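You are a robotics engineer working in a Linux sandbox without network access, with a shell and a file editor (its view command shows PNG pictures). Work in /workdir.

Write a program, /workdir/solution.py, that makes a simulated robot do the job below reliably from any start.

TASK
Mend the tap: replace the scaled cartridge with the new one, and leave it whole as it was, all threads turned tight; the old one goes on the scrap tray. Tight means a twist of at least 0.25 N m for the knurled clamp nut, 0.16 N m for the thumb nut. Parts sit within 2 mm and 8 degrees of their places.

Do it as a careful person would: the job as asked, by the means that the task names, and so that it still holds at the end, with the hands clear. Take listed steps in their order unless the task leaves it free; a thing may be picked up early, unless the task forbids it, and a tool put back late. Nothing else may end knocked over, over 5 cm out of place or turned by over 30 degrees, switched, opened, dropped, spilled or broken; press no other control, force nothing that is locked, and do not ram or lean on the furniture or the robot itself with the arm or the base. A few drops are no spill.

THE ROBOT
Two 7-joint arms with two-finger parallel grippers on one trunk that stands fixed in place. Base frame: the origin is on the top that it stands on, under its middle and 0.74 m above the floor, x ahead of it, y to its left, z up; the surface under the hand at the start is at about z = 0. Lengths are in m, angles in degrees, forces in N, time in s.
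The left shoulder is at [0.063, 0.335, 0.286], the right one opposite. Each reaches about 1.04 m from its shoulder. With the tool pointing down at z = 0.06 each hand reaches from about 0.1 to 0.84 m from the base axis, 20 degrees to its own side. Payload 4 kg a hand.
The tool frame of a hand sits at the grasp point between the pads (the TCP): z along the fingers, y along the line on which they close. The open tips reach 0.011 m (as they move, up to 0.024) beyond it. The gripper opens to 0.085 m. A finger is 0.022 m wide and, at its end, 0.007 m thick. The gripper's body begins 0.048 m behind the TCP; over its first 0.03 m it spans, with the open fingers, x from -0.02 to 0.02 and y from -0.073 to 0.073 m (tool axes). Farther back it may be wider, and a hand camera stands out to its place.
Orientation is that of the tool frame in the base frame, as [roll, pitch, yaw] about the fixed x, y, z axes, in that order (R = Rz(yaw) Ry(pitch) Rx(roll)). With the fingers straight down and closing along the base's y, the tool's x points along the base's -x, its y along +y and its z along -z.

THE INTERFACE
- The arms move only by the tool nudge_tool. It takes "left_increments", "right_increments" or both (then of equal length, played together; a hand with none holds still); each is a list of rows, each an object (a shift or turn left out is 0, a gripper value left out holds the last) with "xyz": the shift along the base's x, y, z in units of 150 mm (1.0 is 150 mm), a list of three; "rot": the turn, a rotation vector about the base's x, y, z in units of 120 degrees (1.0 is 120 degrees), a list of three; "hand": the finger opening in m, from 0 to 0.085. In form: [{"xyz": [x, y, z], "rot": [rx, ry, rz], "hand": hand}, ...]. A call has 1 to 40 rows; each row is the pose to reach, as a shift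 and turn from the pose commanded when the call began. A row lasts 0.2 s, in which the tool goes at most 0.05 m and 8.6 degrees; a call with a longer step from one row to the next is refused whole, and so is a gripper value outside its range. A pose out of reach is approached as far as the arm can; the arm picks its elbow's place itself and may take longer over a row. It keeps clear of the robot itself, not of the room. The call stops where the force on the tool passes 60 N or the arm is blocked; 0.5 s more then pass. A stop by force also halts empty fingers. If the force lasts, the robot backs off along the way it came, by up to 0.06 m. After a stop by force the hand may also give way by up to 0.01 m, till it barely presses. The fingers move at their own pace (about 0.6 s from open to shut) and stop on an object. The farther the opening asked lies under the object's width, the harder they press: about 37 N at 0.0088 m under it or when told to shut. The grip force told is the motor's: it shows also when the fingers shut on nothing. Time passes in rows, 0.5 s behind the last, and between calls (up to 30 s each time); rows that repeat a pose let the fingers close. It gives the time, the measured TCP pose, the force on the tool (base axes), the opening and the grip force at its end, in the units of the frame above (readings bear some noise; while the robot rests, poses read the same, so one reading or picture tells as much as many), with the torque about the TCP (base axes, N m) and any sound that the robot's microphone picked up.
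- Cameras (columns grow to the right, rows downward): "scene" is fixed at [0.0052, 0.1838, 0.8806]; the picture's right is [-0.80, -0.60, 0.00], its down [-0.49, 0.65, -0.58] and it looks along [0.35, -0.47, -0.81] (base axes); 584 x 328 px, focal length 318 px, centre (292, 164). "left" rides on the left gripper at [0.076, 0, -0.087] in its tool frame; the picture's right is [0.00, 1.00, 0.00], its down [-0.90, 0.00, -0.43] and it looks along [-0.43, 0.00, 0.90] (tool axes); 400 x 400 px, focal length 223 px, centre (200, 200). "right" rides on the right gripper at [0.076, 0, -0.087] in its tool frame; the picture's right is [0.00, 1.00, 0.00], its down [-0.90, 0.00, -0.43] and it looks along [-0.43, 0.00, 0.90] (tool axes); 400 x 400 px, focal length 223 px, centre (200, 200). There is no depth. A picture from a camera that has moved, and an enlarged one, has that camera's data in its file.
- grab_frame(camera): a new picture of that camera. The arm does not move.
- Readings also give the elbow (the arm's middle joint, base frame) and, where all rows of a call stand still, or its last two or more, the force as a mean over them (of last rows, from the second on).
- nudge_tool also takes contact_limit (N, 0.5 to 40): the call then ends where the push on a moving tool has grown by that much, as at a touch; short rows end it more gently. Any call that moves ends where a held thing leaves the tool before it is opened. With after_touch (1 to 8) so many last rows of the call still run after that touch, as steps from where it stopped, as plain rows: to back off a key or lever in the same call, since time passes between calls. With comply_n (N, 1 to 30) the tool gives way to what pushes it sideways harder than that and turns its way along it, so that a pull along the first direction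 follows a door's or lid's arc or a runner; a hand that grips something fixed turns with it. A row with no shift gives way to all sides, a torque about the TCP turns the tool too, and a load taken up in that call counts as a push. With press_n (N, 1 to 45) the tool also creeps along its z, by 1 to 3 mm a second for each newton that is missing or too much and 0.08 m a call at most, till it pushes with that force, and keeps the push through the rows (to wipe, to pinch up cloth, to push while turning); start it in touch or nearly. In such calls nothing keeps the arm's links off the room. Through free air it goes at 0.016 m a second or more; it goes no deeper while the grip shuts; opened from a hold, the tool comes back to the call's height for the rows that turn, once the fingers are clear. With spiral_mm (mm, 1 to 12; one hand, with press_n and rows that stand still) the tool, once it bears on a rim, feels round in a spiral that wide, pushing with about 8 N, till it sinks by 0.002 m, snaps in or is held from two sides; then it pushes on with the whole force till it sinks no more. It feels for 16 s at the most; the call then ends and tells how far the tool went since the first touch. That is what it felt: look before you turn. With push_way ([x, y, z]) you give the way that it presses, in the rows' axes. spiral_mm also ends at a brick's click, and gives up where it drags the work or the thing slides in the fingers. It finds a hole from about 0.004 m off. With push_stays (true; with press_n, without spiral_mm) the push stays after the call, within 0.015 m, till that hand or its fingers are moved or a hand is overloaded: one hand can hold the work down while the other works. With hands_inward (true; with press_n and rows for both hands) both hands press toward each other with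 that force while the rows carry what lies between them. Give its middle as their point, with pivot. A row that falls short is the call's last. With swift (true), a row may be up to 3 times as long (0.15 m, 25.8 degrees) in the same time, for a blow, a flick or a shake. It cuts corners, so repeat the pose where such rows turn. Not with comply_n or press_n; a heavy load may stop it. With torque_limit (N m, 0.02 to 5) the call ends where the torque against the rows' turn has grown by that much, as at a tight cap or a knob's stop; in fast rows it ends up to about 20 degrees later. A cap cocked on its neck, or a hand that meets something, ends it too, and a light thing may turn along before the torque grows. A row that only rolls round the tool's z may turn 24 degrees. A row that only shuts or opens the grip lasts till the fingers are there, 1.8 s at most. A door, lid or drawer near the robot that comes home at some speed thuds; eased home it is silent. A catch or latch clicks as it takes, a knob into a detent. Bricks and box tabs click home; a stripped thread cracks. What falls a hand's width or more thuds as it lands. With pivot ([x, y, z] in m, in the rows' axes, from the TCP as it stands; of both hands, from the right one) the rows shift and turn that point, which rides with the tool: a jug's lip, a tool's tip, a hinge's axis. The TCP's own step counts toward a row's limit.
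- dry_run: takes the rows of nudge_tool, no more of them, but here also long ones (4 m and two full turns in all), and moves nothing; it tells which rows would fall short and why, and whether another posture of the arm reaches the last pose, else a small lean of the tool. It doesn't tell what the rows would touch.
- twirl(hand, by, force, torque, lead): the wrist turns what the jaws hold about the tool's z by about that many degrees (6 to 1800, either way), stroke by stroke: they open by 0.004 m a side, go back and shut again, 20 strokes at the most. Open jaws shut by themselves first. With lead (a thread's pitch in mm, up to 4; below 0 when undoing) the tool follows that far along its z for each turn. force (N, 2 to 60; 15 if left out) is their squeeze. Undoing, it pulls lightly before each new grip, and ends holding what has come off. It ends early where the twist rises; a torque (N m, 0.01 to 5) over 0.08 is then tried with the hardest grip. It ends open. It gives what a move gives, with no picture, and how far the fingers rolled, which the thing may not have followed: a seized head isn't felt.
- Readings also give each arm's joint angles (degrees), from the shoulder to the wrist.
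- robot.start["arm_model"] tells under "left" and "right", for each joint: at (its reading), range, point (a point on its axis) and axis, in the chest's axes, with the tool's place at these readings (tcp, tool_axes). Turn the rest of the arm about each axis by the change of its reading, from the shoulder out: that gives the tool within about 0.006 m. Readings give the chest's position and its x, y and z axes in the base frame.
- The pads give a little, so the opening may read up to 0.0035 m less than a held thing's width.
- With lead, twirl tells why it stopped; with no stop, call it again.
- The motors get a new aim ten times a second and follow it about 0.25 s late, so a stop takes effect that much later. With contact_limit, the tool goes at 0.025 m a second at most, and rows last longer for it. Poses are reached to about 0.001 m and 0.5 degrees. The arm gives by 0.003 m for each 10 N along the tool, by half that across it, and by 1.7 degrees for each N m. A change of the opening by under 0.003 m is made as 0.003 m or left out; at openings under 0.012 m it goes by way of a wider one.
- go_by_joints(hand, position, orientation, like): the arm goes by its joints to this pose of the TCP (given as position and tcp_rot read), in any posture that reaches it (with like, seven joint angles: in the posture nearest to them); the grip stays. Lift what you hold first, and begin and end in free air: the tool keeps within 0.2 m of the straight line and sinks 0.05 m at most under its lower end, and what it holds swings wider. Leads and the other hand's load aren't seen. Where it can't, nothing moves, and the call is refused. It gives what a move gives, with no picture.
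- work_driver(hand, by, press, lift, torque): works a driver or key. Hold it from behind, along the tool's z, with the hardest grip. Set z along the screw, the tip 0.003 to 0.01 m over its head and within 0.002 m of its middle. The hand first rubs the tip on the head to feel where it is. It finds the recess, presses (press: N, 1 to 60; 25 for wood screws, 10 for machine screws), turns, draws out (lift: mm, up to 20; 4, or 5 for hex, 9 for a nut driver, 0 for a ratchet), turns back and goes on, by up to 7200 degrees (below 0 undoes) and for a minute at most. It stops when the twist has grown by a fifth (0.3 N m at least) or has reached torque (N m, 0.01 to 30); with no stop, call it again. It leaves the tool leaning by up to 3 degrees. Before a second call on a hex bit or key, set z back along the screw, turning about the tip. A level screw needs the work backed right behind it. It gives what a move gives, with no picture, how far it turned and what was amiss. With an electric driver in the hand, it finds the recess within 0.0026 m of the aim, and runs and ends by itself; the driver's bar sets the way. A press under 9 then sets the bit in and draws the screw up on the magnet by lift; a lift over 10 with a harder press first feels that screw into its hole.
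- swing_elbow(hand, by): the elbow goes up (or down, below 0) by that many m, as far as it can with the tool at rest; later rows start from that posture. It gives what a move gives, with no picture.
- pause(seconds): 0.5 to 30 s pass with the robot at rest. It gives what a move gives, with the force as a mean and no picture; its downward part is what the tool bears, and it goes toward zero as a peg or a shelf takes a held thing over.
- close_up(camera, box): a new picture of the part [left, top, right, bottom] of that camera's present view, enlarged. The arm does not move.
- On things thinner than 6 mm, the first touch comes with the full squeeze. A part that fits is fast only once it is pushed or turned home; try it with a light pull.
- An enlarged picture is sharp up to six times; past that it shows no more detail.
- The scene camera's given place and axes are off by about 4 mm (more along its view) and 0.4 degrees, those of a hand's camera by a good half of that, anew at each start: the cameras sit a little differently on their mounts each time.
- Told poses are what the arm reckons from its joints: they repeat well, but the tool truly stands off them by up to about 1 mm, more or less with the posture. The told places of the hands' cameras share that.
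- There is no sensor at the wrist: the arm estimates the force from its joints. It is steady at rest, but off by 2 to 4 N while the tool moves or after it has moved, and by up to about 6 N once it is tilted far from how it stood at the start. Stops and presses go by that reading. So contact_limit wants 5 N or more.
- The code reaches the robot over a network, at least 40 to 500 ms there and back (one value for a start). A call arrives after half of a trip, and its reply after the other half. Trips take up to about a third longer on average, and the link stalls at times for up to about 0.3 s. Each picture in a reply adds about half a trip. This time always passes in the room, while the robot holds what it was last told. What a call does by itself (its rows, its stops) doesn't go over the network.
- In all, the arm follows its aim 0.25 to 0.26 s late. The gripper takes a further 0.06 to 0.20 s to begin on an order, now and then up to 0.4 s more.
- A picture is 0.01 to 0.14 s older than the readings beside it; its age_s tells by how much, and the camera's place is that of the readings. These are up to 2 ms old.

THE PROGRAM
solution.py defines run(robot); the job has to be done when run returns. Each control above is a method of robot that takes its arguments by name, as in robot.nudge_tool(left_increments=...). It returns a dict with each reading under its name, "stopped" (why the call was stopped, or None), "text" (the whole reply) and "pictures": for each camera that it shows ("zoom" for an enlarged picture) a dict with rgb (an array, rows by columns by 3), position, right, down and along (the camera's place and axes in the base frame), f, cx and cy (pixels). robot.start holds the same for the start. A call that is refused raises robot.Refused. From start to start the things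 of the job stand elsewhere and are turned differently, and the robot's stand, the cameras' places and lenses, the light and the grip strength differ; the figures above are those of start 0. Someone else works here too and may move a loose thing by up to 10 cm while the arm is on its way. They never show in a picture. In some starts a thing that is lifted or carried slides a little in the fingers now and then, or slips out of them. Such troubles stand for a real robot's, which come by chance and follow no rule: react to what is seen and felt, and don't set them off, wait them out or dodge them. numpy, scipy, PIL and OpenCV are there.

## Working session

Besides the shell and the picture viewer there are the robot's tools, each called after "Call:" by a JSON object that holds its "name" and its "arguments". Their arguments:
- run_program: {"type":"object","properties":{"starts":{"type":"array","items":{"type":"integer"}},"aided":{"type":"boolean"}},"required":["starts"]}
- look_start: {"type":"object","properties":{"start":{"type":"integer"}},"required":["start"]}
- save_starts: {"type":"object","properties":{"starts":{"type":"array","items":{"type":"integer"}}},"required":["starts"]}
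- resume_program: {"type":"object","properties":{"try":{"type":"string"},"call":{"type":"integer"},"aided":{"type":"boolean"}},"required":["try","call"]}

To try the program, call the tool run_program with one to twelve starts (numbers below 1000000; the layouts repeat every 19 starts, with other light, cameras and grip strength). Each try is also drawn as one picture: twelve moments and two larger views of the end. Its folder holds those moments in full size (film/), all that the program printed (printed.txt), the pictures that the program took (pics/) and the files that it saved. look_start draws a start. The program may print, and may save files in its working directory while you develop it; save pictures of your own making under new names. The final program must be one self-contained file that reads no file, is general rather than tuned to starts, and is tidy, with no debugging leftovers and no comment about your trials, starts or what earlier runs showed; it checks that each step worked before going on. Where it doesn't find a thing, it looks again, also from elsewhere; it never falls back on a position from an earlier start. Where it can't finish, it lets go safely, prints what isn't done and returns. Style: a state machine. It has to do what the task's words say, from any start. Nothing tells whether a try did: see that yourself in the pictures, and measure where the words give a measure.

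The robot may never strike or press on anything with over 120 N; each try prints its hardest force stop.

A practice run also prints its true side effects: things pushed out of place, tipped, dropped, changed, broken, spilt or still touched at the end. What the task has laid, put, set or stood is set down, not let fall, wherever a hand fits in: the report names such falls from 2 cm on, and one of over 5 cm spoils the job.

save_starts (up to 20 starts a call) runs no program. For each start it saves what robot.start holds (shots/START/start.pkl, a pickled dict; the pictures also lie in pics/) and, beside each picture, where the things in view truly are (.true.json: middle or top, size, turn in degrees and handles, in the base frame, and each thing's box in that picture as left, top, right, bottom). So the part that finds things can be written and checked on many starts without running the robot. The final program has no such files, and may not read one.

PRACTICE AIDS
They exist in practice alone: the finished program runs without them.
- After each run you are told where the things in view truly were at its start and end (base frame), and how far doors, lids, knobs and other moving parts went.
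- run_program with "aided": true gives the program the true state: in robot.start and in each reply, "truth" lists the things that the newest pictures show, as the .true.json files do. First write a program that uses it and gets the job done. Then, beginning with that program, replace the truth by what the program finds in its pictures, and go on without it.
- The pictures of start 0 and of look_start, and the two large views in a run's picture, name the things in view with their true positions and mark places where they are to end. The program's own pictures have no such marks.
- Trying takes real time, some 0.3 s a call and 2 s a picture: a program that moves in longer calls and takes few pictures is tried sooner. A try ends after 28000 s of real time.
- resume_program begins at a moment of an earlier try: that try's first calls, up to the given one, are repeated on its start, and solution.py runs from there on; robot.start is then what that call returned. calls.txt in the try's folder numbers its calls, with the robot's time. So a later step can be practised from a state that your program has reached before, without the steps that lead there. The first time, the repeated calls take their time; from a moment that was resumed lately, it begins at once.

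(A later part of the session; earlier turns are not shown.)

```bash
cd /workdir && cat src/50_skills.py
```

```text
# ---------------------------------------------------------------- seeing and handling

SEEN, FOUND, SURE = 0.24, 0.32, 0.42  # scores of fits: to confirm a place, to find a lost part, to look no further
MARGINS = (0.012, 0.005, 0.001)
ROLLS = sorted(range(-140, 141, 20), key=abs)
LEAST_TILT, MOST_TILT = -40, 66  # of a hand whose tips are at the table
PAD = 0.008  # from the finger tips to the middle of the grip


def pinch(part, point, azimuth, tilt, lowest=0.0):
    """The tool pose with the middle of the grip at a point, or so far over it that the tips stay above a height."""
    tool = tool_pose(point, azimuth, tilt)
    tool = at_height(tool, max(point[2], lowest + PAD * abs(tool[2, 2]) + 0.011 * abs(tool[2, 0])))
    return tool @ pose(UP * (PAD - tip_reach(part.width)))


def upright_tilt(grip):
    """The tool's tilt at which a held part is upright."""
    return bearing([-grip[2, 2], grip[0, 2]])


def squared(part, grip):
    """A part's pose in the tool frame after the flat pads have closed on it."""
    pitched = pose(turn=(0, -upright_tilt(grip), 0)) @ FLIP
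    spin = yaw_of(inverse(pitched) @ grip)
    return shifted(pitched @ pose(turn=UP * (180 * round(spin / 180) if part is LEVER else spin)), grip[:3, 3] * (1, 0, 1))


def resting_tilt(part, grip):
    """The most upright way in which the hand can lay a held part down: its index in part.leans, and the tool's tilt."""
    senses = [np.sign(grip[1, 1])] if part is LEVER else [1, -1]
    options = [(index, wrap(upright_tilt(grip) + sense * lean)) for index, lean in enumerate(part.leans) for sense in senses]
    index, tilt = min(options, key=lambda option: abs(option[1] - np.clip(option[1], LEAST_TILT - 6, MOST_TILT + 6)))
    return index, float(np.clip(tilt, LEAST_TILT, MOST_TILT))


def lift_to_clear(part, place, tool):
    """How far the hand has to rise for its tips to be well above a part."""
    return part.levels(place).max() + 0.018 - apply(tool, hand_points(part.width, 0))[:, 2].min()


def gap_between(hold, tool):
    """How close the working hand comes to the helping one."""
    return KDTree(apply(hold, hand_points(OPEN, 0))).query(apply(tool, hand_points(0.06, 0)))[0].min()


def backed_off(tool):
    return shifted(tool, UP * 0.08 + 0.06 * heading(azimuth_of(tool)))


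def first(options):
    return next(iter(options), None)


class Fitter:
    """The robot's skills: looking for things, and taking them from one place to another."""

    def __init__(self, robot):
        self.arm, self.helper = sorted((Arm(robot, name) for name in ("left", "right")), key=lambda arm: abs(arm.tool[1, 3]))
        self.bench = Bench()
        self.held, self.grip = None, None  # the part in the fingers and its pose in the tool frame
        self.steadying = False

    # ---- getting about

    def way_to(self, goal, opening, arm):
        """Poses that lead to a goal over whatever is in the way, or None if the arm cannot go there."""
        points = hand_points(max(arm.opening, opening or 0), 0.014)
        if self.held and arm is self.arm:
            load = apply(self.grip, self.held.shape.points[::6])
            points = np.vstack([points] + [load + (x, y, 0.014) for x, y in product((-0.012, 0.012), repeat=2)])

        def blocked(tool):
            placed = apply(arm.drawn_in(tool), points)
            return placed[:, 2].min() < 0 or self.bench.fills(placed, ["other arm"]).any()

        def lifted(way):
            heights = []
            for tool in way:
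                while tool[2, 3] < 0.4 and blocked(tool):
                    tool = shifted(tool, UP * 0.015)
                heights.append(tool[2, 3])
            lifts = np.array(heights) - [tool[2, 3] for tool in way]
            heights = np.maximum(heights, ndimage.maximum_filter1d(np.where(lifts > 0, heights, 0), 3))
            return [arm.drawn_in(at_height(tool, height)) for tool, height in zip(way, heights)] + [goal]

        return first(filter(arm.can_go, (lifted([arm.tool, *way]) for way in arm.ways(goal))))

    def travel(self, goal, opening=None, within=3 * MM, arm=None):
        arm = arm or self.arm
        way = self.way_to(goal, opening, arm)
        if way is None:
            raise Trouble(f"the {arm.name} arm finds no way")
        arm.move(*way, opening=opening, within=within)

    def rest(self, arm):
        side = np.sign(arm.shoulder[1])
        goal = tool_pose((0.17, side * 0.64, 0.38), side * 70)
        aside = np.array([0.38, side * 0.45, 0.38])
        if arm.miss(goal) > 0.02:
            roll = np.clip(arm.azimuth - arm.bearing_to(aside), -130, 130)
            self.travel(tool_pose(aside, arm.bearing_to(aside) + roll), within=0.02, arm=arm)
            self.travel(goal, OPEN, within=0.02, arm=arm)

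    def upright_tools(self, point, rolls=ROLLS, tilts=(0, 20, 40, -20)):
        return [tool_pose(point, self.arm.bearing_to(point) + roll, tilt) for tilt in tilts for roll in rolls]

    def go_look(self, target, tools, slants=(25,), distances=(0.18, 0.22, 0.27, 0.33), opening=None):
        """Bring the camera before a point, with the tool turned like the first of these poses that will do."""
        for tool, distance, slant in product(tools, distances, slants):
            goal = self.arm.viewpoint(target, tool, distance, slant)
            lower = shifted(goal, -UP * (0.045 if self.held else 0.02))
            if self.arm.suits(goal) and self.bench.has_room(lower, OPEN, 0.01) and (way := self.way_to(goal, opening, self.arm)):
                self.arm.move(*way, opening=opening)
                return True
        return False

    # ---- looking

    def survey(self, ahead=0.36):
        """Whole pictures of the table from three places."""
        views = []
        for across in np.sign(self.arm.shoulder[1]) * np.array([0.22, 0.03, -0.16]):
            self.travel(self.arm.drawn_in(tool_pose((ahead, across, 0.37), 0)), None if self.held else OPEN, within=0.02)
            views.append(self.arm.look())
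        return views

    def two_views(self, target, size):
        """Enlarged pictures of a point from both sides, as far as the arm gets there."""
        sides = sorted(((70, 40, 100, 10), (-70, -40, -100, -10)), key=lambda rolls: -rolls[0] * self.arm.roll(self.arm.tool))
        return [self.arm.look(target, size) for rolls in sides
                if self.go_look(target, self.upright_tools(target, rolls), (25, 45, 0), opening=OPEN)]

    def find_tray(self, name, shape, views, around, reach):
        frames = [frame for tile in grid(reach - 0.1, 0.2) for frame in yawed(pose(around * (1, 1, 0) + tile), range(0, 180, 12))]
        score, frame = hunt(views, shape, frames, grid(0.11, 9 * MM), 6 * MM, 12)[0]
        if score > 0.2:
            self.bench.fixtures[name] = shape, frame
        return score > 0.2

    def check_scrap_tray(self, tools):
        spot = self.bench.fixtures["scrap tray"][1][:3, 3]
        self.go_look(spot, tools + self.upright_tools(spot), (0,), (0.25, 0.3, 0.35))
        if not self.find_tray("scrap tray", SCRAP_TRAY_SHAPE, [self.arm.look()], spot, 0.1):
            self.bench.charted = False
            raise Trouble("the scrap tray is not where it was")

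    def check_tap(self):
        """Locate the tap's board and then its top from where the hand is; tells how many of the two were seen."""
        bench = self.bench
        score, board = hunt([self.arm.look()], BOARD_SHAPE, yawed(bench.tap, (-8, -4, 0, 4, 8)), grid(0.02, 4 * MM), 3 * MM, 4, 3)[0]
        if score < SEEN:
            return 0
        bench.tap = board
        score, tap = fit([self.arm.look(bench.top(), 0.085)], bench.top_shape(), [board], grid(5 * MM, MM), SLIDE)
        if score < 0.2:
            return 1
        bench.tap = tap
        return 2

    def locate_tap(self, tools, slants=(25,), opening=None):
        """Locate the tap from close by, and look for it anew if it has been moved."""
        for enough in (2, 1):
            top = self.bench.top()
            if self.go_look(top, tools + self.upright_tools(top), slants, opening=opening) and self.check_tap() >= enough:
                return
            frames = yawed(self.bench.tap, range(-60, 61, 6))
            self.bench.tap = hunt(self.survey(), BOARD_SHAPE, frames, grid(0.15, 7.5 * MM), 5 * MM, 6)[0][1]
        raise Trouble("the tap is not where it was")

    def check_grip(self):
        """See how the held part sits between the fingers."""
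        part, tool = self.held, self.arm.tool
        place = tool @ self.grip
        view = self.arm.look(apply(place, UP * part.height / 2), max(0.065, 1.5 * part.height, 1.7 * part.width))
        forward, sideways, along = tool[:3, :3].T
        across = unit(np.cross(part.middle(place) - view.eye, sideways))
        settling = shifts(sideways) + (turns(place[:3, 2]) if part.keyed else [])
        unmoved = fit([view], part.shape, [place], grid(1.5 * MM, 0.5 * MM, across, sideways), shifts(across) + settling, 0.4 * MM)
        pivot = tool @ pose(UP * (tip_reach(part.width) - PAD))
        frames = [pivot @ pose(turn=(0, pitch, 0)) @ inverse(pivot) @ unmoved[1] for pitch in range(-30, 31, 5)]
        slid = fit([view], part.shape, frames, grid(0.014, MM, forward, along), shifts(forward, along) + turns(sideways) + settling)
        score, place = best_first([unmoved, slid])[0]
        if score > SEEN:
            self.grip = inverse(tool) @ place

    def check_place(self, part, tools, slants=(25,)):
        """Tells whether a part still lies about where it should, and notes just where."""
        place = self.bench.places[part]
        middle = part.middle(place)
        self.go_look(middle, tools + self.upright_tools(middle), slants, opening=part.opening)
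        view = self.arm.look(middle, 0.13 if part is LEVER else 0.085)
        score, place = fit([view], part.shape, yawed(place, range(-8, 9, 4)), grid(0.012, MM))
        if score > SEEN:
            self.bench.places[part] = place
        return score > SEEN

    def measure(self, part):
        """(score, pose) of a part on top of the tap, seen from two sides."""
        seat = self.bench.seat(part)
        below = sum((other.shape.moved(pose(UP * other.seat)) for other in self.bench.stack if other is not part), BODY_SHAPE)
        seated = replace(part, shape=part.shape + Shape(solids=below.moved(pose(-UP * part.seat)).solids))
        views = self.two_views(apply(seat, UP * (0.6 * part.height + 0.005)), 0.095)
        frames = [shifted(seat, UP * raised) for raised in np.arange(0, 0.03, 1.5 * MM)]
        straight = fit(views, seated.shape, frames, grid(5 * MM, MM), FREE if part.keyed else FREE[:5])
        return straight if straight[0] > FOUND else best_first([straight, fit_leaning(views, seated, straight[1])])[0]

    def examine(self, part, middle):
        """(score, pose) of a part that lies anyhow near a point, seen from two sides."""
        views = self.two_views(middle, 0.15 if part is LEVER else 0.11)
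        spot = self.bench.floor(middle)
        offsets = self.bench.floor(spot + grid(0.024, 3 * MM)) - spot
        place = hunt(views, part.shape, part.lies(spot, 12), offsets, 2 * MM, 12)[0][1]
        flat = fit(views, part.shape, spun(part, place), grid(MM, MM), FREE[[0, 1, 2, 5]])
        leaning = fit_leaning(views, part, place)
        return leaning if leaning[0] > 1.15 * flat[0] else flat

    def look_round(self, part, around):
        """(score, pose) of whatever looks like a part within 0.12 m of a point, the likeliest first."""
        if not self.go_look(around, self.upright_tools(around), (10, 35), (0.3, 0.36, 0.42), OPEN):
            return
        view = self.arm.look(around, 0.38 if part is LEVER else 0.3)
        spots = self.bench.open_spots(around, 0.12, view.eye)
        offsets = np.vstack([around, spots[view.shows(spots)]]) - around
        for score, place in distinct(hunt([view], part.shape, part.lies(around, 15), offsets, 2.5 * MM, 15, 12), 0.03)[:2]:
            if score > 0.19:
                score, place = self.examine(part, part.middle(place))
                if score > FOUND and not self.bench.fills(part.middle(place)):
                    yield score, place

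    # ---- choosing grasps and places

    def grasps(self, part, place, tilts):
        """Tool poses that grip a part across its width, however it lies."""
        lean = lean_of(place)
        point = apply(place, HANDLE_END if part is LEVER and lean > 90 else part.grip + UP * PAD)
        lowest = max(self.bench.floor(point)[2] + 1.5 * MM, apply(place, part.grip)[2] if lean < 45 else 0)
        if part is LEVER or 15 < lean < 165:
            azimuths = bearing(place[:, 0 if part is LEVER else 2]) + np.array([180, 0])
        else:
            azimuths = self.arm.bearing_to(point) + np.array(ROLLS)
        tools = [pinch(part, point, azimuth, tilt, lowest) for tilt in tilts for azimuth in azimuths]
        if part is LEVER:
            tools = tools[::2] + tools[1::2]  # first those whose camera looks at the hub
        return [tool for tool in tools if self.arm.suits(tool)]

    def usable(self, part, tool, margin, but=()):
        """Whether the hand can come down to this pose and open there."""
        way = [shifted(tool, UP * lift) for lift in (0.05, 0.025, 0)]
        return (all(self.arm.suits(each) and self.bench.has_room(each, part.opening, margin, (part, *but)) for each in way[::-1])
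                and self.arm.reaches(way[0], tool))

    def first_usable(self, part, tools, but=(), margins=MARGINS):
        return first(tool for margin in margins for tool in tools if self.usable(part, tool, margin, but))

    def laying(self, part, grip, spot, rolls=ROLLS):
        """Tool poses that lay a held part down over a spot, as upright as the grip allows."""
        tool = tool_pose(spot, 0, resting_tilt(part, grip)[1])
        tool = part.laid(tool @ grip, np.zeros(3)) @ inverse(grip)
        tool = shifted(tool, UP * max(0, 0.5 * MM - apply(tool, hand_points(part.width, 0))[:, 2].min()))
        return [pose(spot, UP * (self.arm.bearing_to(spot) + roll)) @ tool for roll in rolls]

    def scrap_pose(self, grip, ample=False):
        """A tool pose that lays the old cartridge into the scrap tray, with ample room or at all, or None."""
        offsets = np.array(sorted(grid(1, 1) * (1, 0.65, 0), key=norm)) * (0.014 if ample else 0.024)
        spots = apply(self.bench.fixtures["scrap tray"][1], offsets + UP * TRAY_FLOOR)
        tools = [tool for spot in spots for tool in self.laying(OLD_CARTRIDGE, grip, spot, ROLLS[:11])]
        return self.first_usable(OLD_CARTRIDGE, tools, margins=MARGINS[:1] if ample else MARGINS)

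    def mounting_pose(self, part, grip):
        """A tool pose that sets a part on the tap, or None."""
        seat = self.bench.seat(part, part.ride)
        tools = [frame @ inverse(grip) for frame in yawed(seat, [0] if part.keyed else range(0, 360, 20))]
        tools = sorted(tools, key=lambda tool: abs(self.arm.roll(tool) - 40)) if abs(upright_tilt(grip)) < 28 else []
        return self.first_usable(part, tools, ["tap"])

    def parking_poses(self, part, grip):
        """Tool poses that lay a part on bare table, with room round it and not far from the tap."""
        room = self.bench.elbow_room()
        span = norm((GROUND - self.arm.shoulder)[..., :2])
        cost = (norm(GROUND - self.bench.tap[:3, 3]) - 6 * np.minimum(room, 0.085)
                + 3 * np.maximum(np.abs(span - 0.45) - 0.13, 0) + 8 * np.maximum(0.2 - GROUND[..., 0], 0))
        cost[self.in_helpers_way(GROUND)] += 1
        cost[room < 0.025] = np.inf
        hand, load = hand_points(part.opening, 0), apply(grip, part.shape.points)

        def room_at(points):
            return read_chart(room, points[points[:, 2] < 0.04]).min(initial=1)

        for _ in range(120):
            if np.isinf(cost.min()):
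                return
            spot = GROUND[np.unravel_index(cost.argmin(), cost.shape)]
            cost[norm(GROUND - spot) < 0.025] = np.inf
            for tool in self.laying(part, grip, spot):
                if room_at(apply(tool, load)) > 0.012 and room_at(apply(tool, hand)) > 0 and self.usable(part, tool, MARGINS[0]):
                    yield tool

    def righting_grasps(self, part, place):
        """Grasps of a fallen part after which it can be laid down more upright."""
        if part is LEVER:
            return [tool for tool in self.grasps(part, place, (60, 52, -36)) if tool[:3, 2] @ place[:3, 0] < 0]
        now = np.abs(np.array(part.leans) - lean_of(place)).argmin()
        return [tool for tool in self.grasps(part, place, (0, -15, 15, -30, 30, -37, -24, 45, 60, 53))
                if resting_tilt(part, inverse(tool) @ place)[0] < now]

    def in_helpers_way(self, points):
        """Which points lie near the tap, on the side from which the other hand comes."""
        offsets = (points - self.bench.tap[:3, 3]) * (1, 1, 0)
        return (offsets @ self.bench.tap[:3, 1] * self.helpers_side() > 0.01) & (norm(offsets) < 0.25)

    def helpers_side(self):
        return np.sign((self.helper.shoulder - self.arm.shoulder) @ self.bench.tap[:3, 1])

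    def holding_poses(self, grasps):
        """The other hand's poses for pressing the board down, with a finger on either side of the tap's body."""
        tap = self.bench.tap
        for margin, tilt, angle in product(MARGINS, (-38, -32), (60, 50, 70, 40, 80, 30, 90, 105, 120)):
            azimuth = yaw_of(tap) + self.helpers_side() * (180 - angle)
            hold = tool_pose(tap[:3, 3] + 0.022 * heading(azimuth) + UP * BOARD_TOP, azimuth, tilt) @ pose((-0.011, 0, -0.011))
            if (self.helper.suits(hold) and all(self.bench.has_room(each, OPEN, margin, ["tap"]) for each in (hold, backed_off(hold)))
                    and any(gap_between(hold, tool) > margin for tool in grasps)):
                yield hold

    # ---- gripping and letting go

    def reach_for(self, part, place, tool):
        """Bring the open fingers down round a part."""
        self.travel(shifted(tool, UP * lift_to_clear(part, place, tool)), part.opening, within=0.6 * MM)
        if self.arm.feel(tool, step=4 * MM) and self.arm.miss(tool) > 2.5 * MM:
            raise Trouble("the fingers met something on their way down")

    def close_on(self, part):
        self.arm.set_fingers(0.0)
        if abs(self.arm.opening - part.width) > 4 * MM:
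            raise Trouble("the fingers did not close on it")
        self.arm.least_opening = part.width - 6 * MM

    def comes_along(self):
        """Pull lightly on what the fingers grip; tells whether it follows."""
        before = self.arm.force[2]
        resisted = self.arm.feel(shifted(self.arm.tool, UP * 0.01), step=0.8 * MM)
        return not resisted and self.arm.force[2] > min(before, 0) - 8

    def now_holding(self, part, grip):
        self.held, self.grip = part, squared(part, grip)
        self.bench.places.pop(part, None)
        if part in self.bench.stack:
            self.bench.stack.remove(part)

    def let_go(self):
        """Open the fingers and lift them off the part."""
        part, arm = self.held, self.arm
        self.held = None
        if on_its_side(arm.tool @ self.grip):
            arm.set_fingers(part.width + 4 * MM)
        arm.set_fingers(part.opening)
        arm.rise(lift_to_clear(part, arm.tool @ self.grip, arm.tool), step=0.015)

    def touch_down(self, tool):
        """Lower the held part till it meets the top that it should meet at this pose."""
        self.travel(shifted(tool, UP * 0.04))
        if self.arm.feel(shifted(tool, UP * 8 * MM), step=4 * MM):
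            raise Trouble("it touched down too early")
        if not self.arm.feel(shifted(tool, -UP * 0.012), step=1.5 * MM):
            raise Trouble("it did not touch down")

    def leave_lying(self):
        place = self.arm.tool @ self.grip
        self.bench.places[self.held] = self.held.laid(place, self.bench.floor(self.held.middle(place)))
        self.let_go()

    def steady_tap(self):
        """Press the tap's board down with the other hand."""
        tool = first(hold for hold in self.holding_poses([self.arm.tool]) if self.helper.reaches(backed_off(hold), hold))
        if tool is None:
            raise Trouble("the other hand cannot get at the board")
        self.steadying = True
        self.travel(backed_off(tool), OPEN, arm=self.helper)
        with suppress(self.helper.robot.Refused):
            self.helper.call("swing_elbow", hand=self.helper.name, by=0.15)
        self.helper.move(shifted(tool, UP * 0.012), step=0.02)
        if not self.helper.feel(shifted(tool, -UP * 0.008)) or self.helper.miss(tool) > 7 * MM:
            raise Trouble("the other hand did not meet the board")
        self.helper.press(40, push_stays=True)

    def leave_tap(self):
        if self.steadying:
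            self.steadying = False
            self.helper.move(shifted(self.helper.tool, UP * 0.012), backed_off(self.helper.tool), step=0.02, within=0.025)
            self.rest(self.helper)
```

```bash
cd /workdir && cat src/60_job.py
```

```text
# ---------------------------------------------------------------- the job

CALIBRATION_VIEWS = (  # roll, tilt, distance, slant
    (110, 0, 0.18, -3), (90, 0, 0.23, 45), (50, 25, 0.27, 25), (0, 0, 0.18, 25), (0, 20, 0.2, -3),
    (-40, -15, 0.2, 25), (-70, 0, 0.18, -3), (-90, 0, 0.23, 45), (-130, 0, 0.18, 20))
SURVEY_LINES = (0.36, 0.44, 0.28)  # how far ahead the table is surveyed, one for each attempt
STROKE = 240.0  # of the wrist, to undo a nut
MOST_FAILURES, MOST_VISITS = 5, 16  # of one state with one part


class Repair(Fitter):
    """The state machine. Each state is a method that gives the state to follow, or None at the end."""

    def __init__(self, robot):
        super().__init__(robot)
        self.troubles = (Trouble, robot.Refused)
        self.part = None  # the part that the present state deals with
        self.loose = False  # whether the topmost part on the tap has yet to be fastened
        self.askew = None  # the pose of the topmost part, if it has to come off again
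        self.regrip = False  # whether the held part is to be put down and taken anew
        self.missing = {}  # the parts to look for, with where they were last
        self.failures, self.visits = Counter(), Counter()

    def run(self):
        state = self.find_tap
        while state:
            step = state.__name__, self.part
            self.visits[step] += state != self.recover
            if self.failures[step] >= MOST_FAILURES or self.visits[step] > MOST_VISITS:
                state = self.give_up
            try:
                state = state()
            except self.troubles as trouble:
                print(f"{step[0]}{f' ({self.part.name})' if self.part else ''}: {trouble}")
                self.failures[step] += 1
                state = self.recover

    def failed(self, state):
        return self.failures[state.__name__, self.part]

    def choose(self, state, part=None):
        self.part = part
        return state

    def next_state(self):
        """The state that the bench, as it is now, calls for."""
        bench, stack = self.bench, self.bench.stack
        if bench.tap is None:
            return self.choose(self.find_tap)
        if not bench.charted:
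            return self.choose(self.chart)
        wanted = first(MENDED[len(stack):]) if bench.in_scrap_tray(OLD_CARTRIDGE) else OLD_CARTRIDGE
        if self.held:
            ready = self.held is wanted and wanted in MENDED and not self.regrip
            return self.choose(self.set_on if ready else self.put_down, self.held)
        if self.missing:
            return self.choose(self.search, first(self.missing))
        if OLD_CARTRIDGE in stack or self.askew is not None:
            stray = first(part for part in COVERS if part in bench.places and self.in_helpers_way(bench.places[part][:3, 3]))
            if stray and self.failures["take_off", stack[-1]] > self.visits["fetch", stray]:
                return self.choose(self.fetch, stray)
            return self.choose(self.take_off, stack[-1])
        if self.loose:
            return self.choose(self.fasten, stack[-1])
        return self.choose(self.fetch if wanted else self.inspect, wanted)

    def lose(self, part, last):
        """Note that a part is not known to be where it was."""
        self.missing[part] = last[:3, 3]
        self.bench.places.pop(part, None)
        if part in self.bench.stack:
            self.bench.stack.remove(part)
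            self.askew, self.loose = None, False

    # ---- getting to know the bench

    def find_tap(self):
        self.rest(self.helper)
        views = self.survey(SURVEY_LINES[(self.visits["find_tap", None] - 1) % 3])
        frames = [frame for x, y in product((0.2, 0.4, 0.6), (-0.4, -0.2, 0, 0.2, 0.4))
                  for frame in yawed(pose((x, y, 0)), range(90, 270, 9))]
        for _, tap in distinct(hunt(views, WHOLE_TAP_SHAPE, frames, grid(0.1, 9 * MM), 6 * MM, 9, 16), 0.02)[:3]:
            near = apply(tap, DOTS.mean(0) + UP * LEVER.seat)
            self.travel(self.arm.drawn_in(self.arm.viewpoint(near, self.upright_tools(near)[0], 0.33)), within=0.02)
            if lever_dots(self.arm.look(near, 0.1), near) is not None:
                break
        else:
            raise Trouble("the tap was not found")
        frames = [frame @ pose((-0.22, 0, 0)) for frame in yawed(tap, range(-48, 49, 4))]
        score, leaflet = hunt(views, LEAFLET_SHAPE, frames, grid(0.16, 0.012), 8 * MM, 4)[0]
        if score > 0.2:
            self.bench.fixtures["leaflet"] = LEAFLET_SHAPE, leaflet
        self.arm, self.helper = sorted((self.arm, self.helper), key=lambda arm: abs(norm(tap[:2, 3] - arm.shoulder[:2]) - 0.53))
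        self.rest(self.helper)
        self.bench.fixtures["other arm"] = RESTING_ARM_SHAPE, pose(self.helper.shoulder * (1, 1, 0))
        self.bench.tap = tap
        return self.calibrate

    def calibrate(self):
        """Find how the camera sits on its mount, from views of the lever's dots."""
        arm, bench = self.arm, self.bench
        near = apply(bench.seat(LEVER), DOTS.mean(0))
        sightings = []
        try:
            for roll, tilt, distance, slant in CALIBRATION_VIEWS:
                tools = self.upright_tools(near, [roll + 7 * self.failed(self.calibrate)], [tilt])
                if self.go_look(near, tools, [slant], [distance], OPEN):
                    view = arm.look(near, 0.07)
                    sightings += [(view, pixels) for pixels in [lever_dots(view, near)] if pixels is not None]
        finally:
            tap, bench.tap = bench.tap, None
        if len(sightings) < 4:
            raise Trouble("the dots on the lever were not found")
        correction, dots, misfit = camera_correction(sightings, near)
        if misfit > 0.4 * MM:
            raise Trouble("the views of the lever disagree")
        arm.correction, bench.tap = correction, shifted(tap, dots.mean(0) - near)
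        return self.next_state()

    def chart(self):
        """Find the trays and the bare parts of the table."""
        bench = self.bench
        views = self.survey(SURVEY_LINES[self.failed(self.chart) % 3])
        bench.chart(views)
        self.find_tray("spares tray", SPARES_TRAY_SHAPE, views, bench.top(), 0.3)
        if not self.find_tray("scrap tray", SCRAP_TRAY_SHAPE, views, bench.top(), 0.3):
            raise Trouble("the scrap tray was not found")
        if NEW_CARTRIDGE not in [self.held, *bench.stack, *bench.places, *self.missing]:
            self.lose(NEW_CARTRIDGE, bench.fixtures.get("spares tray", (None, bench.tap))[1])
        bench.charted = True
        return self.next_state()

    def search(self):
        """Look for a part: on the tap if it was last there, then on the table in ever wider circles."""
        part, bench, last = self.part, self.bench, self.missing[self.part]
        if norm((last - bench.top())[:2]) < 0.06:
            self.locate_tap([], opening=OPEN)
            score, place = self.measure(part)
            if score > FOUND:
                bench.stack.append(part)
                self.askew = place
                del self.missing[part]
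                return self.next_state()
        attempt = self.failed(self.search)
        tiles = sorted(grid(0.6, 0.2) + 0.07 * attempt * heading(45), key=norm)
        spots = [spot for spot in last * (1, 1, 0) + np.array(tiles[:9 + 8 * attempt]) if spot[0] > -0.05]
        found = []
        for score, place in (sighting for spot in spots for sighting in self.look_round(part, spot)):
            found.append((score, place))
            if score > SURE:
                break
        if not found:
            bench.charted = False
            raise Trouble("it was not found")
        bench.places[part] = best_first(found)[0][1]
        del self.missing[part]
        return self.next_state()

    # ---- taking apart

    def take_off(self):
        part, arm, bench = self.part, self.arm, self.bench
        if self.askew is None:
            self.locate_tap(self.removal_grasps(part, bench.seat(part))[:1], opening=part.opening)
        place = bench.seat(part) if self.askew is None else self.askew
        tool = self.first_usable(part, self.removal_grasps(part, place), ["tap"])
        if tool is None:
            raise Trouble("the hand cannot get at it")
        try:
            self.reach_for(part, place, tool)
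            if part.pitch:
                arm.move(tool, within=0.5 * MM)
            self.close_on(part)
            grip = inverse(arm.tool) @ place
            if part.pitch:
                self.unscrew(part, tool)
            elif not self.comes_along():
                self.steady_tap()
            arm.move(shifted(arm.tool, UP * 0.02), step=2 * MM, within=5 * MM)
        except self.troubles:
            self.lose(part, place)
            raise
        self.askew, self.loose = None, False
        self.now_holding(part, grip)
        arm.rise(max((SPINDLE_TOP if bench.stack else COLLAR_TOP) + 0.012 - (arm.tool @ grip)[2, 3], 2 * MM), step=0.01)
        self.leave_tap()
        return self.next_state()

    def removal_grasps(self, part, place):
        """The grasps of a part on the tap, the best first."""
        if part is LEVER:
            return self.grasps(part, place, (-10, 0, 10, -20, 20))
        tools = self.grasps(part, place, [0])
        if part.pitch:
            return sorted(tools, key=lambda tool: abs(self.arm.roll(tool) + STROKE / 2))
        holds = list(islice(self.holding_poses(tools), self.failed(self.take_off) + 1))
        if not holds:
            return tools
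        gap = partial(gap_between, holds[-1])
        tools.sort(key=gap, reverse=True)
        if part is OLD_CARTRIDGE and not self.failed(self.take_off):
            for tilt in (0, 10, 20):
                tool = max(self.grasps(part, place, [tilt]), key=gap, default=None)
                if tool is not None and gap(tool) > MARGINS[0] and self.serves(part, inverse(tool) @ place):
                    return [tool] + tools
        return tools

    def serves(self, part, grip):
        """Whether a part that is gripped like this can be brought to its goal."""
        return (self.scrap_pose(grip, ample=True) if part is OLD_CARTRIDGE else self.mounting_pose(part, grip)) is not None

    def unscrew(self, part, tool):
        """Turn the gripped nut back stroke by stroke, until a light pull takes it along."""
        arm = self.arm
        if self.askew is not None and self.comes_along():
            return
        for stroke in range(1, 14):
            if arm.twist(STROKE, 8, 0.7, part.pitch):
                raise Trouble("it turns too hard")
            if self.comes_along():
                return
            arm.set_fingers(part.opening)
            arm.move(shifted(tool, UP * min(stroke * STROKE / 360 * part.pitch * MM, part.ride)), within=0.5 * MM)
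            self.close_on(part)
        raise Trouble("it does not come off its thread")

    def put_down(self):
        """The old cartridge goes into the scrap tray, any other part onto bare table."""
        part, tool = self.part, None
        self.check_grip()
        lying = resting_tilt(part, self.grip)[0] > 0
        if part is LEVER and lying and not self.failed(self.turn_lever_over) % 2:
            if apply(inverse(self.grip), -UP)[0] > 0.5:
                return self.turn_lever_over
        if part is OLD_CARTRIDGE and (tool := self.scrap_pose(self.grip)) is not None:
            self.check_scrap_tray([tool])
            self.check_grip()
            tool = self.scrap_pose(self.grip)
        if tool is None and lying:
            tool = first(tool for tool in islice(self.parking_poses(part, self.grip), 30)
                         if self.first_usable(part, self.righting_grasps(part, tool @ self.grip)) is not None)
        if tool is None:
            tool = first(self.parking_poses(part, self.grip))
        if tool is None or self.failed(self.put_down) % 2:
            self.bench.charted = False
        if tool is None:
            raise Trouble("there is no room to put it down")
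        self.touch_down(tool)
        self.regrip = False
        self.leave_lying()
        if not self.check_place(part, [self.arm.tool]):
            self.lose(part, self.bench.places[part])
        return self.next_state()

    # ---- putting together

    def fetch(self):
        part, bench = self.part, self.bench
        if part is LEVER and on_its_side(bench.places[part]):
            return self.tip_lever_over
        try:
            if not self.check_place(part, [self.fetching_grasp(part)], (5, 25)):
                raise Trouble("it is not where it was")
            self.reach_for(part, bench.places[part], self.fetching_grasp(part))
            self.close_on(part)
        except self.troubles:
            self.lose(part, bench.places[part])
            raise
        self.now_holding(part, inverse(self.arm.tool) @ bench.places[part])
        self.arm.rise(0.04, step=0.015)
        return self.next_state()

    def fetching_grasp(self, part):
        """A grasp with which a part can be brought to its goal, or stood up, or else at least be moved."""
        place = self.bench.places[part]
        tilts = np.roll((0, 10, 20, 26, 35, -10, -20, -30, 45, 55, 63), 1 - self.visits["fetch", part] if part is OLD_CARTRIDGE else 0)
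        tools = self.grasps(part, place, tilts)
        if lean_of(place) < 45:
            best = first(tool for margin in MARGINS for tool in tools
                         if self.serves(part, inverse(tool) @ place) and self.usable(part, tool, margin))
        else:
            best = self.first_usable(part, self.righting_grasps(part, place))
        if best is None or self.failed(self.fetch) > 1:
            best = self.first_usable(part, tools[self.failed(self.fetch):] + tools)
        if best is None:
            raise Trouble("the hand cannot get at it")
        return best

    def tip_lever_over(self):
        """Push a lever that stands on its edge over onto its underside."""
        place = self.bench.places[LEVER]
        way = -heading(bearing(place[:, 2]))
        point = place[:3, 3] - 0.035 * way + UP * (0.011 + PAD)
        tool = self.first_usable(LEVER, [pinch(LEVER, point, bearing(way) + side, tilt) for tilt in (0, 25, -25) for side in (90, -90)])
        if tool is None:
            raise Trouble("the hand cannot get at it")
        self.travel(shifted(tool, UP * 0.03), 0.0)
        self.lose(LEVER, place)
        if not self.arm.feel(tool, step=4 * MM):
            self.arm.feel(shifted(tool, 0.04 * way), step=3 * MM)
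        self.arm.rise(0.05)
        return self.next_state()

    def turn_lever_over(self):
        """Swing a lever that is held upside down past the vertical, rest its hub on the table and lay it down."""
        facing = np.sign(self.grip[1, 1])
        point = apply(inverse(self.grip), UP * (tip_reach(LEVER.width) - PAD))
        flat = pose(turn=(0, LEVER.leans[0], 0))
        last_grip = inverse(pinch(LEVER, apply(flat, point), 90 + 90 * facing, 0, -1)) @ flat
        first_tilt = 78 if facing > 0 else -58
        raised = abs(wrap(upright_tilt(self.grip) - first_tilt)) + LEVER.leans[0]
        hinge = pose((-0.0194, 0, 0))
        for last in islice(self.parking_poses(LEVER, last_grip), 60):
            place = at_height(last @ last_grip @ hinge, 0)
            arc = [pinch(LEVER, apply(place @ pose(turn=(0, -raised * share, 0)) @ inverse(hinge), point),
                         azimuth_of(last), first_tilt * share, 2 * MM) for share in np.linspace(1, 0, 25)]
            if all(self.usable(LEVER, tool, MARGINS[1]) for tool in arc[::8]):
                break
        else:
            raise Trouble("there is no room to turn it over")
        self.touch_down(arc[0])
        self.arm.follow(arc[1:], contact_limit=30)
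        self.grip, self.regrip = last_grip, False
        self.lose(LEVER, self.arm.tool @ last_grip)
        self.let_go()
        return self.next_state()

    def set_on(self):
        part, arm, bench = self.part, self.arm, self.bench
        tool = self.mounting_pose(part, self.grip)
        if tool is not None:
            self.locate_tap([tool], (2,))
            self.check_grip()
            tool = self.mounting_pose(part, self.grip)
        self.regrip = tool is None or self.failed(self.set_on) % 2 == 1
        if tool is None:
            return self.next_state()
        above = shifted(tool, UP * ((SPINDLE_TOP if bench.stack else COLLAR_TOP) + 7 * MM - part.seat - part.ride))
        self.travel(shifted(above, UP * 0.012))
        arm.move(above, within=0.25 * MM)
        arm.feel(shifted(tool, -UP * (part.ride + 3 * MM)))
        if arm.tool[2, 3] - tool[2, 3] > 2.5 * MM:
            arm.press(12, spiral_mm=3)
        if arm.tool[2, 3] - tool[2, 3] > 2.5 * MM:
            raise Trouble("it does not go on")
        if part.push_fit:
            arm.press(15)
        bench.stack.append(part)
        self.loose, self.regrip = True, False
        self.let_go()
        return self.next_state()

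    def fasten(self):
        """Screw or press the topmost part home, and see that it is there."""
        part, seat = self.part, self.bench.seat(self.part)
        if self.failed(self.fasten):
            self.locate_tap([], opening=OPEN)
            seat = self.bench.seat(part)
        try:
            if part.pitch:
                self.screw_down(part, seat)
            elif part is DOME:
                self.press_home(seat)
            score, place = self.measure(part)
            off = inverse(seat) @ place
            if score < SEEN or off[2, 3] > 1.5 * MM or lean_of(off) > 6 or (part.keyed and abs(yaw_of(off)) > 6):
                raise Trouble("it is not home")
        except self.troubles:
            self.lose(part, seat)
            raise
        self.loose = False
        return self.next_state()

    def screw_down(self, part, seat):
        arm = self.arm
        tool = pinch(part, apply(seat, part.grip + UP * PAD), arm.bearing_to(seat[:3, 3]) + 80, 0)
        self.reach_for(part, shifted(seat, UP * part.ride), shifted(tool, UP * part.ride))
        for _ in range(6):
            stopped = arm.call("twirl", hand=arm.name, by=540, lead=part.pitch, force=30, torque=part.torque)
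            arm.move(shifted(tool, UP * np.clip(arm.tool[2, 3] - tool[2, 3], 0, part.ride)), within=0.5 * MM)
            if stopped:
                self.close_on(part)
                tight = arm.twist(-10, 0.35, part.torque)
                arm.set_fingers(part.opening)
                if tight:
                    return arm.rise(0.05, step=0.015)
        raise Trouble("it does not get tight")

    def press_home(self, seat):
        """Press the dome down with a finger tip on either side of the spindle."""
        arm, opening = self.arm, 0.0215
        tool = tool_pose(apply(seat, UP * (DOME.height + tip_reach(opening))), azimuth_of(arm.tool))
        self.travel(shifted(tool, UP * 0.04), opening, within=0.4 * MM)
        arm.feel(shifted(tool, -UP * 3 * MM), step=3 * MM)
        if arm.miss(tool) < 6 * MM:
            arm.press(45)
        arm.set_fingers(0.04)
        arm.rise(0.045, step=0.015)

    # ---- the end, and trouble

    def inspect(self):
        """See that the old cartridge is still in the scrap tray, and clear the hands."""
        self.check_scrap_tray([])
        if not self.check_place(OLD_CARTRIDGE, []):
            self.lose(OLD_CARTRIDGE, self.bench.places[OLD_CARTRIDGE])
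        if not self.bench.in_scrap_tray(OLD_CARTRIDGE):
            return self.next_state()
        self.rest(self.arm)
        print("The tap is mended.")
        return None

    def recover(self):
        """Get the hands clear after a step has failed."""
        arm = self.arm
        if self.held and not arm.least_opening:
            self.lose(self.held, arm.tool @ self.grip)
            self.held, self.regrip = None, False
        if not self.held:
            arm.set_fingers(max(arm.opening, self.part.opening) if self.part else OPEN)
        self.leave_tap()
        over_tap = self.bench.tap is not None and norm((arm.tool[:3, 3] - self.bench.top())[:2]) < 0.06
        lift = (0.225 if over_tap else 0.1) - arm.tool[2, 3]
        if lift > 0:
            arm.follow(arm.route([shifted(arm.tool, UP * lift)], 6 * MM))
        return self.next_state()

    def give_up(self):
        """Put down what is held, clear the hands and tell what is left to do."""
        def lower_and_let_go():
            if self.held:
                self.arm.feel(at_height(self.arm.tool, 0), step=4 * MM)
                self.let_go()

        def park():
            if self.held and (tool := first(self.parking_poses(self.held, self.grip))) is not None:
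                self.touch_down(tool)
                self.leave_lying()

        for step in (self.leave_tap, park, lower_and_let_go, lambda: self.rest(self.arm)):
            with suppress(*self.troubles):
                step()
        stack = [] if OLD_CARTRIDGE in self.bench.stack else self.bench.stack
        fitted = len(stack) - (self.loose or self.askew is not None) if stack else 0
        undone = [f"fit the {part.name}" for part in MENDED[fitted:]]
        if not self.bench.in_scrap_tray(OLD_CARTRIDGE):
            undone.insert(0, "bring the scaled cartridge to the scrap tray")
        print("Not done:", "; ".join(undone) or "the last check")


def run(robot):
    Repair(robot).run()
```

```bash
cd /workdir && cat src/20_view.py src/22_fit.py src/25_dots.py
```

```text
# ---------------------------------------------------------------- pictures

def camera_pose(picture):
    frame = np.eye(4)
    axes = np.column_stack([picture["right"], picture["down"], picture["along"]])
    frame[:3, :3] = Rotation.from_matrix(axes).as_matrix()
    frame[:3, 3] = picture["position"]
    return frame


def tip_reach(opening):
    """How far the finger tips stand beyond the TCP."""
    return np.sqrt(0.0575 ** 2 - (opening / 2 - 0.0055) ** 2) - 0.033


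def gripper_boxes(opening):
    """Opposite corners of the boxes that enclose the fingers and the palm, in the tool frame."""
    half, tip = opening / 2, tip_reach(opening)
    boxes = [((-0.022, -0.075, -0.08), (0.022, 0.075, -0.044))]
    for side in (-1, 1):
        boxes += [((-0.011, side * half, tip - 0.014), (0.011, side * (half + 0.009), tip)),
                  ((-0.011, side * half, tip - 0.04), (0.011, side * (half + 0.016), tip - 0.014)),
                  ((-0.02, side * (half + 0.003), -0.05), (0.02, side * (half + 0.035), tip - 0.034))]
    return np.array(boxes)


def ramp(values, zero, one):
    return np.clip((values - zero) / (one - zero), 0, 1)


def sample(image, pixels, outside=0.0):
    """Bilinear values of an image at an array of (column, row) places."""
    flat = pixels.reshape(-1, 2).astype(np.float32)
    padded = np.resize(flat, (len(flat) // 1024 + 1, 1024, 2))
    values = cv2.remap(image, padded, None, cv2.INTER_LINEAR, borderValue=(outside,) * 4)
    return values.reshape(-1, *image.shape[2:])[:len(flat)].reshape(pixels.shape[:-1] + image.shape[2:])


class View:
    """A picture with its camera's pose, and the gripper that hides some of it."""

    def __init__(self, picture, correction, tool, opening):
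        self.rgb = np.asarray(picture["rgb"], np.float32)
        self.told = camera_pose(picture)
        self.camera = self.told @ correction
        self.eye = self.camera[:3, 3]
        self.focal = picture["f"]
        self.centre = np.array([picture["cx"], picture["cy"]]) - 0.5
        self.tool, self.opening = tool, opening
        self.cache = {}

    def project(self, points):
        local = (np.asarray(points) - self.eye) @ self.camera[:3, :3]
        return self.centre + self.focal * local[..., :2] / np.maximum(local[..., 2:], 1e-3)

    def on_plane(self, pixel, z):
        ray = self.camera[:3, :3] @ np.append((np.asarray(pixel) - self.centre) / self.focal, 1.0)
        return self.eye + ray * (z - self.eye[2]) / ray[2]

    def scale(self, point):
        """Pixels per metre at a point."""
        return self.focal / max((point - self.eye) @ self.camera[:3, 2], 0.02)

    def shows(self, points):
        """Which points lie in the picture and are not hidden by the gripper."""
        pixels = self.project(points)
        seen = np.all((pixels > 2) & (pixels < np.array(self.rgb.shape[1::-1]) - 3), axis=-1)
        to_tool = inverse(self.tool)
        eye = apply(to_tool, self.eye)
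        rays = apply(to_tool, points) - eye
        rays[np.abs(rays) < 1e-9] = 1e-9
        for corner, opposite in gripper_boxes(self.opening):
            first, second = (corner - eye) / rays, (opposite - eye) / rays
            enter, leave = np.minimum(first, second).max(-1), np.maximum(first, second).min(-1)
            seen &= ~((enter < leave) & (enter < 1) & (leave > 0))
        return seen

    def gradients(self):
        """Colour gradients along columns and rows, with the dark tones stretched."""
        if "gradients" not in self.cache:
            tones = cv2.GaussianBlur(np.sqrt(self.rgb + 8) * 16, (0, 0), 1.0)
            self.cache["gradients"] = [cv2.Sobel(tones, cv2.CV_32F, *order, scale=1 / 8) for order in ((1, 0), (0, 1))]
        return self.cache["gradients"]

    def edge_field(self, blur):
        """Thin edges as vectors of twice their normal's angle, spread over so many pixels."""
        if "edges" not in self.cache:
            gx, gy = self.gradients()
            xx, yy, xy = (gx * gx).mean(2), (gy * gy).mean(2), (gx * gy).mean(2)
            double = np.arctan2(2 * xy, xx - yy)
            strength = np.sqrt(np.hypot(2 * xy, xx - yy))
            grid = np.dstack(np.meshgrid(np.arange(strength.shape[1]), np.arange(strength.shape[0])))
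            normal = np.dstack([np.cos(double / 2), np.sin(double / 2)])
            ridge = np.all([strength >= sample(strength, grid + s * normal) for s in (-1, 1)], axis=0)
            beside = np.minimum(*[sample(strength, grid + s * normal) for s in (-3, 3)])
            grain = max(np.percentile(strength, 30), 0.35)
            weight = ridge * ramp(strength - beside, 1.5 * grain, 6 * grain)
            self.cache["edges"] = np.dstack([weight * np.cos(double), weight * np.sin(double)]).astype(np.float32)
        blur = 0.9 * 1.2 ** round(np.log(np.clip(blur / 0.9, 1, 12)) / np.log(1.2))
        if blur not in self.cache:
            spread = cv2.GaussianBlur(self.cache["edges"], (0, 0), blur) * blur * np.sqrt(2 * np.pi)
            self.cache[blur] = (spread / np.maximum(norm(spread), 1)[..., None]).astype(np.float32)
        return self.cache[blur]

    def colour(self, name):
        """How much each pixel looks like a named colour, from 0 to 1."""
        if name not in self.cache:
            hue, saturation, value = cv2.split(cv2.cvtColor(cv2.GaussianBlur(self.rgb, (0, 0), 0.8), cv2.COLOR_RGB2HSV))
            if name == "black":
                likeness = ramp(value / np.percentile(value, 80), 0.7, 0.45) * ramp(saturation * value, 40, 22)
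            else:
                middle, width, least = HUES[name]
                likeness = (ramp(np.abs(wrap(hue - middle)), width + 8, width)
                            * ramp(saturation, 0.6 * least, least) * ramp(saturation * value, 10, 22))
            self.cache[name] = likeness.astype(np.float32)
        return self.cache[name]

    def bare(self):
        """Which pixels show the bare table: the largest light patch without edges."""
        if "bare" not in self.cache:
            tones = cv2.GaussianBlur(np.log(self.rgb + 20), (0, 0), 1.2)
            gx, gy = (cv2.Sobel(tones, cv2.CV_32F, *order, scale=1 / 8) for order in ((1, 0), (0, 1)))
            edges = (np.hypot(gx.mean(2), gy.mean(2)) > 0.04) | (np.hypot(gx.std(2), gy.std(2)) > 0.007)
            light = tones.mean(2) > np.percentile(tones.mean(2), 70) - 0.6
            _, labels, sizes, _ = cv2.connectedComponentsWithStats(cv2.erode((light & ~edges).astype(np.uint8), np.ones((5, 5))))
            self.cache["bare"] = (labels == 1 + sizes[1:, cv2.CC_STAT_AREA].argmax()).astype(np.float32)
        return self.cache["bare"]


# ---------------------------------------------------------------- fitting shapes to pictures

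def seen_outline(view, shape, frame, every=1):
    """The points of a shape's outline that a view shows, with their normals in the picture."""
    points, tangents = shape.outline(apply(inverse(frame), view.eye), every)
    points, tangents = apply(frame, points), tangents @ frame[:3, :3].T
    pixels, per_mm = view.project(points), MM * view.scale(frame[:3, 3])
    along = view.project(points + tangents * MM) - pixels
    seen = np.flatnonzero(view.shows(points) & (norm(along) > 0.2 * per_mm))
    cells = np.round(pixels[seen] / (0.9 * every * per_mm)) @ (1, 10000)
    seen = seen[np.unique(cells, return_index=True)[1]]  # edges that fall on each other count once
    return points[seen], unit(along[seen, ::-1] * (1, -1))


def match(views, shape, frame, offsets=np.zeros((1, 3)), slack=0.2 * MM, every=1):
    """How well the views show the shape at each of these offsets from a pose, from 0 to 1."""
    edges, count, colours = np.zeros(len(offsets)), 50 / every, []
    for view in views:
        points, normals = seen_outline(view, shape, frame, every)
        if not len(points):
            continue
        nx, ny = normals.T
        found = sample(view.edge_field(slack * view.scale(points.mean(0))), view.project(points + offsets[:, None]))
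        edges += found[..., 0] @ (nx * nx - ny * ny) + found[..., 1] @ (2 * nx * ny)
        count += len(points)
        for name, patch in shape.paints:
            patch = apply(frame, patch[shape.unhidden(patch, apply(inverse(frame), view.eye))])
            patch = patch[view.shows(patch)]
            if len(patch) > 2:
                colours.append(sample(view.colour(name), view.project(patch + offsets[:, None])).mean(1))
    return edges / count * (0.5 + 0.5 * ramp(np.mean(colours, axis=0), 0.05, 0.5) if colours else 1)


def grid(reach, pitch, first=(1, 0, 0), second=(0, 1, 0)):
    """Offsets on a square grid along two directions."""
    steps = np.arange(-round(reach / pitch), round(reach / pitch) + 1) * pitch
    return (steps[:, None, None] * np.array(first) + steps[:, None] * np.array(second)).reshape(-1, 3)


def turned_by(frame, turn):
    """A pose turned about its own origin by a rotation vector in base axes."""
    return pose(frame[:3, 3], turn) @ shifted(frame, -frame[:3, 3])


def yawed(frame, angles):
    return [turned_by(frame, UP * angle) for angle in angles]


def best_first(found):
    return sorted(found, key=lambda item: -item[0])


def distinct(found, apart):
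    """Those of the (score, pose) pairs that are not close to a better one."""
    kept = []
    for score, frame in best_first(found):
        if all(norm((frame - other)[:3, 3]) > apart for _, other in kept):
            kept.append((score, frame))
    return kept


def scan(views, shape, frames, offsets, slack, count):
    """The best few (score, pose) among these poses shifted by these offsets."""
    found = []
    for frame in frames:
        scores = match(views, shape, frame, offsets, slack, every=3)
        for _ in range(min(count, 3)):
            best = scores.argmax()
            found.append((scores[best], shifted(frame, offsets[best])))
            scores[norm(offsets - offsets[best]) < 3 * slack] = -1
    return best_first(found)[:count]


def refine(views, shape, frame, freedoms):
    """Pull a shape onto the edges near it; gives (score, pose).

    Each freedom is a shift in mm and a turn in degrees about the shape's origin, in base axes.
    """
    freedoms = np.array(freedoms, float)
    for reach in np.array([1.0, 0.7, 0.5, 0.35, 0.25, 0.25]) * MM:
        rows, gaps, weights = [], [], []
        for view in views:
            points, normals = seen_outline(view, shape, frame)
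            if len(points) < 40:
                continue
            scale = view.scale(points.mean(0))
            width = max(reach * scale, 1.0)
            steps = np.arange(-2 * width - 1, 2 * width + 1, 0.25)
            pixels = view.project(points)
            places = pixels[:, None] + steps[:, None] * normals[:, None]
            gx, gy = (sample(gradient, places) for gradient in view.gradients())
            nx, ny = normals.T[..., None, None]
            slope = ndimage.gaussian_filter1d(norm(gx * nx + gy * ny) - norm(gy * nx - gx * ny), 2, axis=1)
            peaks = (slope[:, 1:-1] >= slope[:, :-2]) & (slope[:, 1:-1] > slope[:, 2:])
            merit = peaks * np.log1p(np.maximum(slope[:, 1:-1], 0) / 4) * np.exp(-0.5 * (steps[1:-1] / width) ** 2)
            moves = freedoms[:, None, :3] * MM + np.cross(np.radians(freedoms[:, None, 3:]), points - frame[:3, 3])
            rows.append(((view.project(points + moves) - pixels) * normals).sum(-1).T / width)
            gaps.append(steps[1:-1][merit.argmax(1)] / width)
            weights.append(np.minimum(merit.max(1), 1.5))
        if not rows:
            return 0.0, frame
        rows, gaps, weights = np.vstack(rows), np.concatenate(gaps), np.concatenate(weights)
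        step = np.zeros(len(freedoms))
        for _ in range(5):
            weighted = rows.T * weights / (1 + 4 * (gaps - rows @ step) ** 2)
            step = np.linalg.solve(weighted @ rows + 0.05 * np.eye(len(step)), weighted @ gaps)
        change = step @ freedoms
        frame = shifted(turned_by(frame, change[3:]), change[:3] * MM)
    return float(match(views, shape, frame)[0]), frame


def shifts(*directions):
    return [np.r_[direction, 0, 0, 0] for direction in directions]


def turns(*axes):
    return [np.r_[0, 0, 0, axis] for axis in axes]


FREE = np.eye(6)
SLIDE, SLIDE_AND_TURN = FREE[:2], FREE[[0, 1, 5]]


def fit(views, shape, frames, offsets, freedoms=SLIDE_AND_TURN, slack=0.8 * MM):
    """The best (score, pose) of a shape near these poses."""
    return best_first(refine(views, shape, frame, freedoms) for _, frame in scan(views, shape, frames, offsets, slack, 4))[0]


def hunt(views, shape, frames, offsets, slack, yaw_step, count=8):
    """Likely (score, pose) of a shape near these poses shifted by these offsets, best first."""
    found = []
    for _, frame in scan(views, shape, frames, offsets, slack, count):
        for part in (2, 4):
            frames = yawed(frame, np.array([-0.5, 0, 0.5]) * yaw_step / part * 1.4)
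            frame = scan(views, shape, frames, grid(4 * slack / part, slack / part), slack / part, 1)[0][1]
        found.append(refine(views, shape, frame, SLIDE_AND_TURN))
    return best_first(found)


def fit_leaning(views, part, frame):
    """The best (score, pose) of a part that may lean any way from a rough pose."""
    middle = pose(part.middle(pose()))
    for step, slack in ((20, 2 * MM), (14, 1.6 * MM), (9, 1.2 * MM), (5, 0.8 * MM)):
        frames = [frame @ middle @ pose(turn=turn) @ inverse(middle) for turn in grid(step, step)]
        offsets = np.array(list(product(range(-3, 4), repeat=3))) * 1.3 * slack
        frame = scan(views, part.shape, frames, offsets, slack, 1)[0][1]
    return fit(views, part.shape, spun(part, frame), grid(MM, MM), FREE)


def spun(part, frame):
    return [frame @ pose(turn=UP * spin) for spin in (range(0, 360, 8) if part.keyed else [0])]


# ---------------------------------------------------------------- calibrating a hand camera

def round_spots(view, colour, radius):
    """Middles of the round patches of a colour whose radius is about so many pixels."""
    likeness = view.colour(colour)
    contours, _ = cv2.findContours((likeness > 0.5).astype(np.uint8), cv2.RETR_LIST, cv2.CHAIN_APPROX_NONE)
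    gx, gy = view.gradients()
    spots = []
    for contour in contours:
        area = cv2.contourArea(contour)
        if len(contour) < 8 or not 0.35 < area / (np.pi * radius ** 2) < 1.7:
            continue
        middle, (short, long), _ = cv2.fitEllipse(contour)
        if short < 0.55 * long or abs(area / (np.pi * short * long / 4) - 1) > 0.1:
            continue
        rim = contour[:, 0].astype(float)
        outward = unit(rim - middle)
        steps = np.linspace(-3, 3, 25)
        places = rim[:, None] + steps[:, None] * outward[:, None]
        slope = norm(sample(gx, places) * outward[:, None, :1] + sample(gy, places) * outward[:, None, 1:])
        rim += outward * steps[slope.argmax(1), None]
        spots.append(np.array(cv2.fitEllipse(rim.astype(np.float32))[0]))
    return spots


def lever_dots(view, near):
    """Pixels of the lever's red and blue dot, which lie about as far off as the point near."""
    scale = view.scale(near)
    pairs = [np.array(pair) for pair in product(*(round_spots(view, c, DOT_RADIUS * scale) for c in ("red", "blue")))
             if 0.6 < norm(pair[0] - pair[1]) / (DOT_SPACING * scale) < 1.3]
    return min(pairs, key=lambda pair: norm(pair.mean(0) - view.project(near)), default=None)


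def camera_correction(sightings, near):
    """From (view, pixels of the dots): the camera's offset on its mount, the dots' places and the misfit."""
    def misfits(unknowns):
        correction, dots = pose(unknowns[:3] * MM, unknowns[3:6]), unknowns[6:].reshape(2, 3) * MM
        gaps = []
        for view, pixels in sightings:
            local = apply(inverse(view.told @ correction), dots)
            gaps.append((local[:, :2] - (pixels - view.centre) * local[:, 2:] / view.focal) / (0.15 * MM))
        return np.r_[np.ravel(gaps), unknowns[:3] / 4, unknowns[3:6] / 0.4, (dots[:, 2].mean() - near[2]) / (0.5 * MM)]

    result = least_squares(misfits, np.r_[np.zeros(6), near / MM, near / MM], loss="soft_l1")
    misfit = np.std(result.fun[:-7]) * 0.15 * MM
    return pose(result.x[:3] * MM, result.x[3:6]), result.x[6:].reshape(2, 3) * MM, misfit
```

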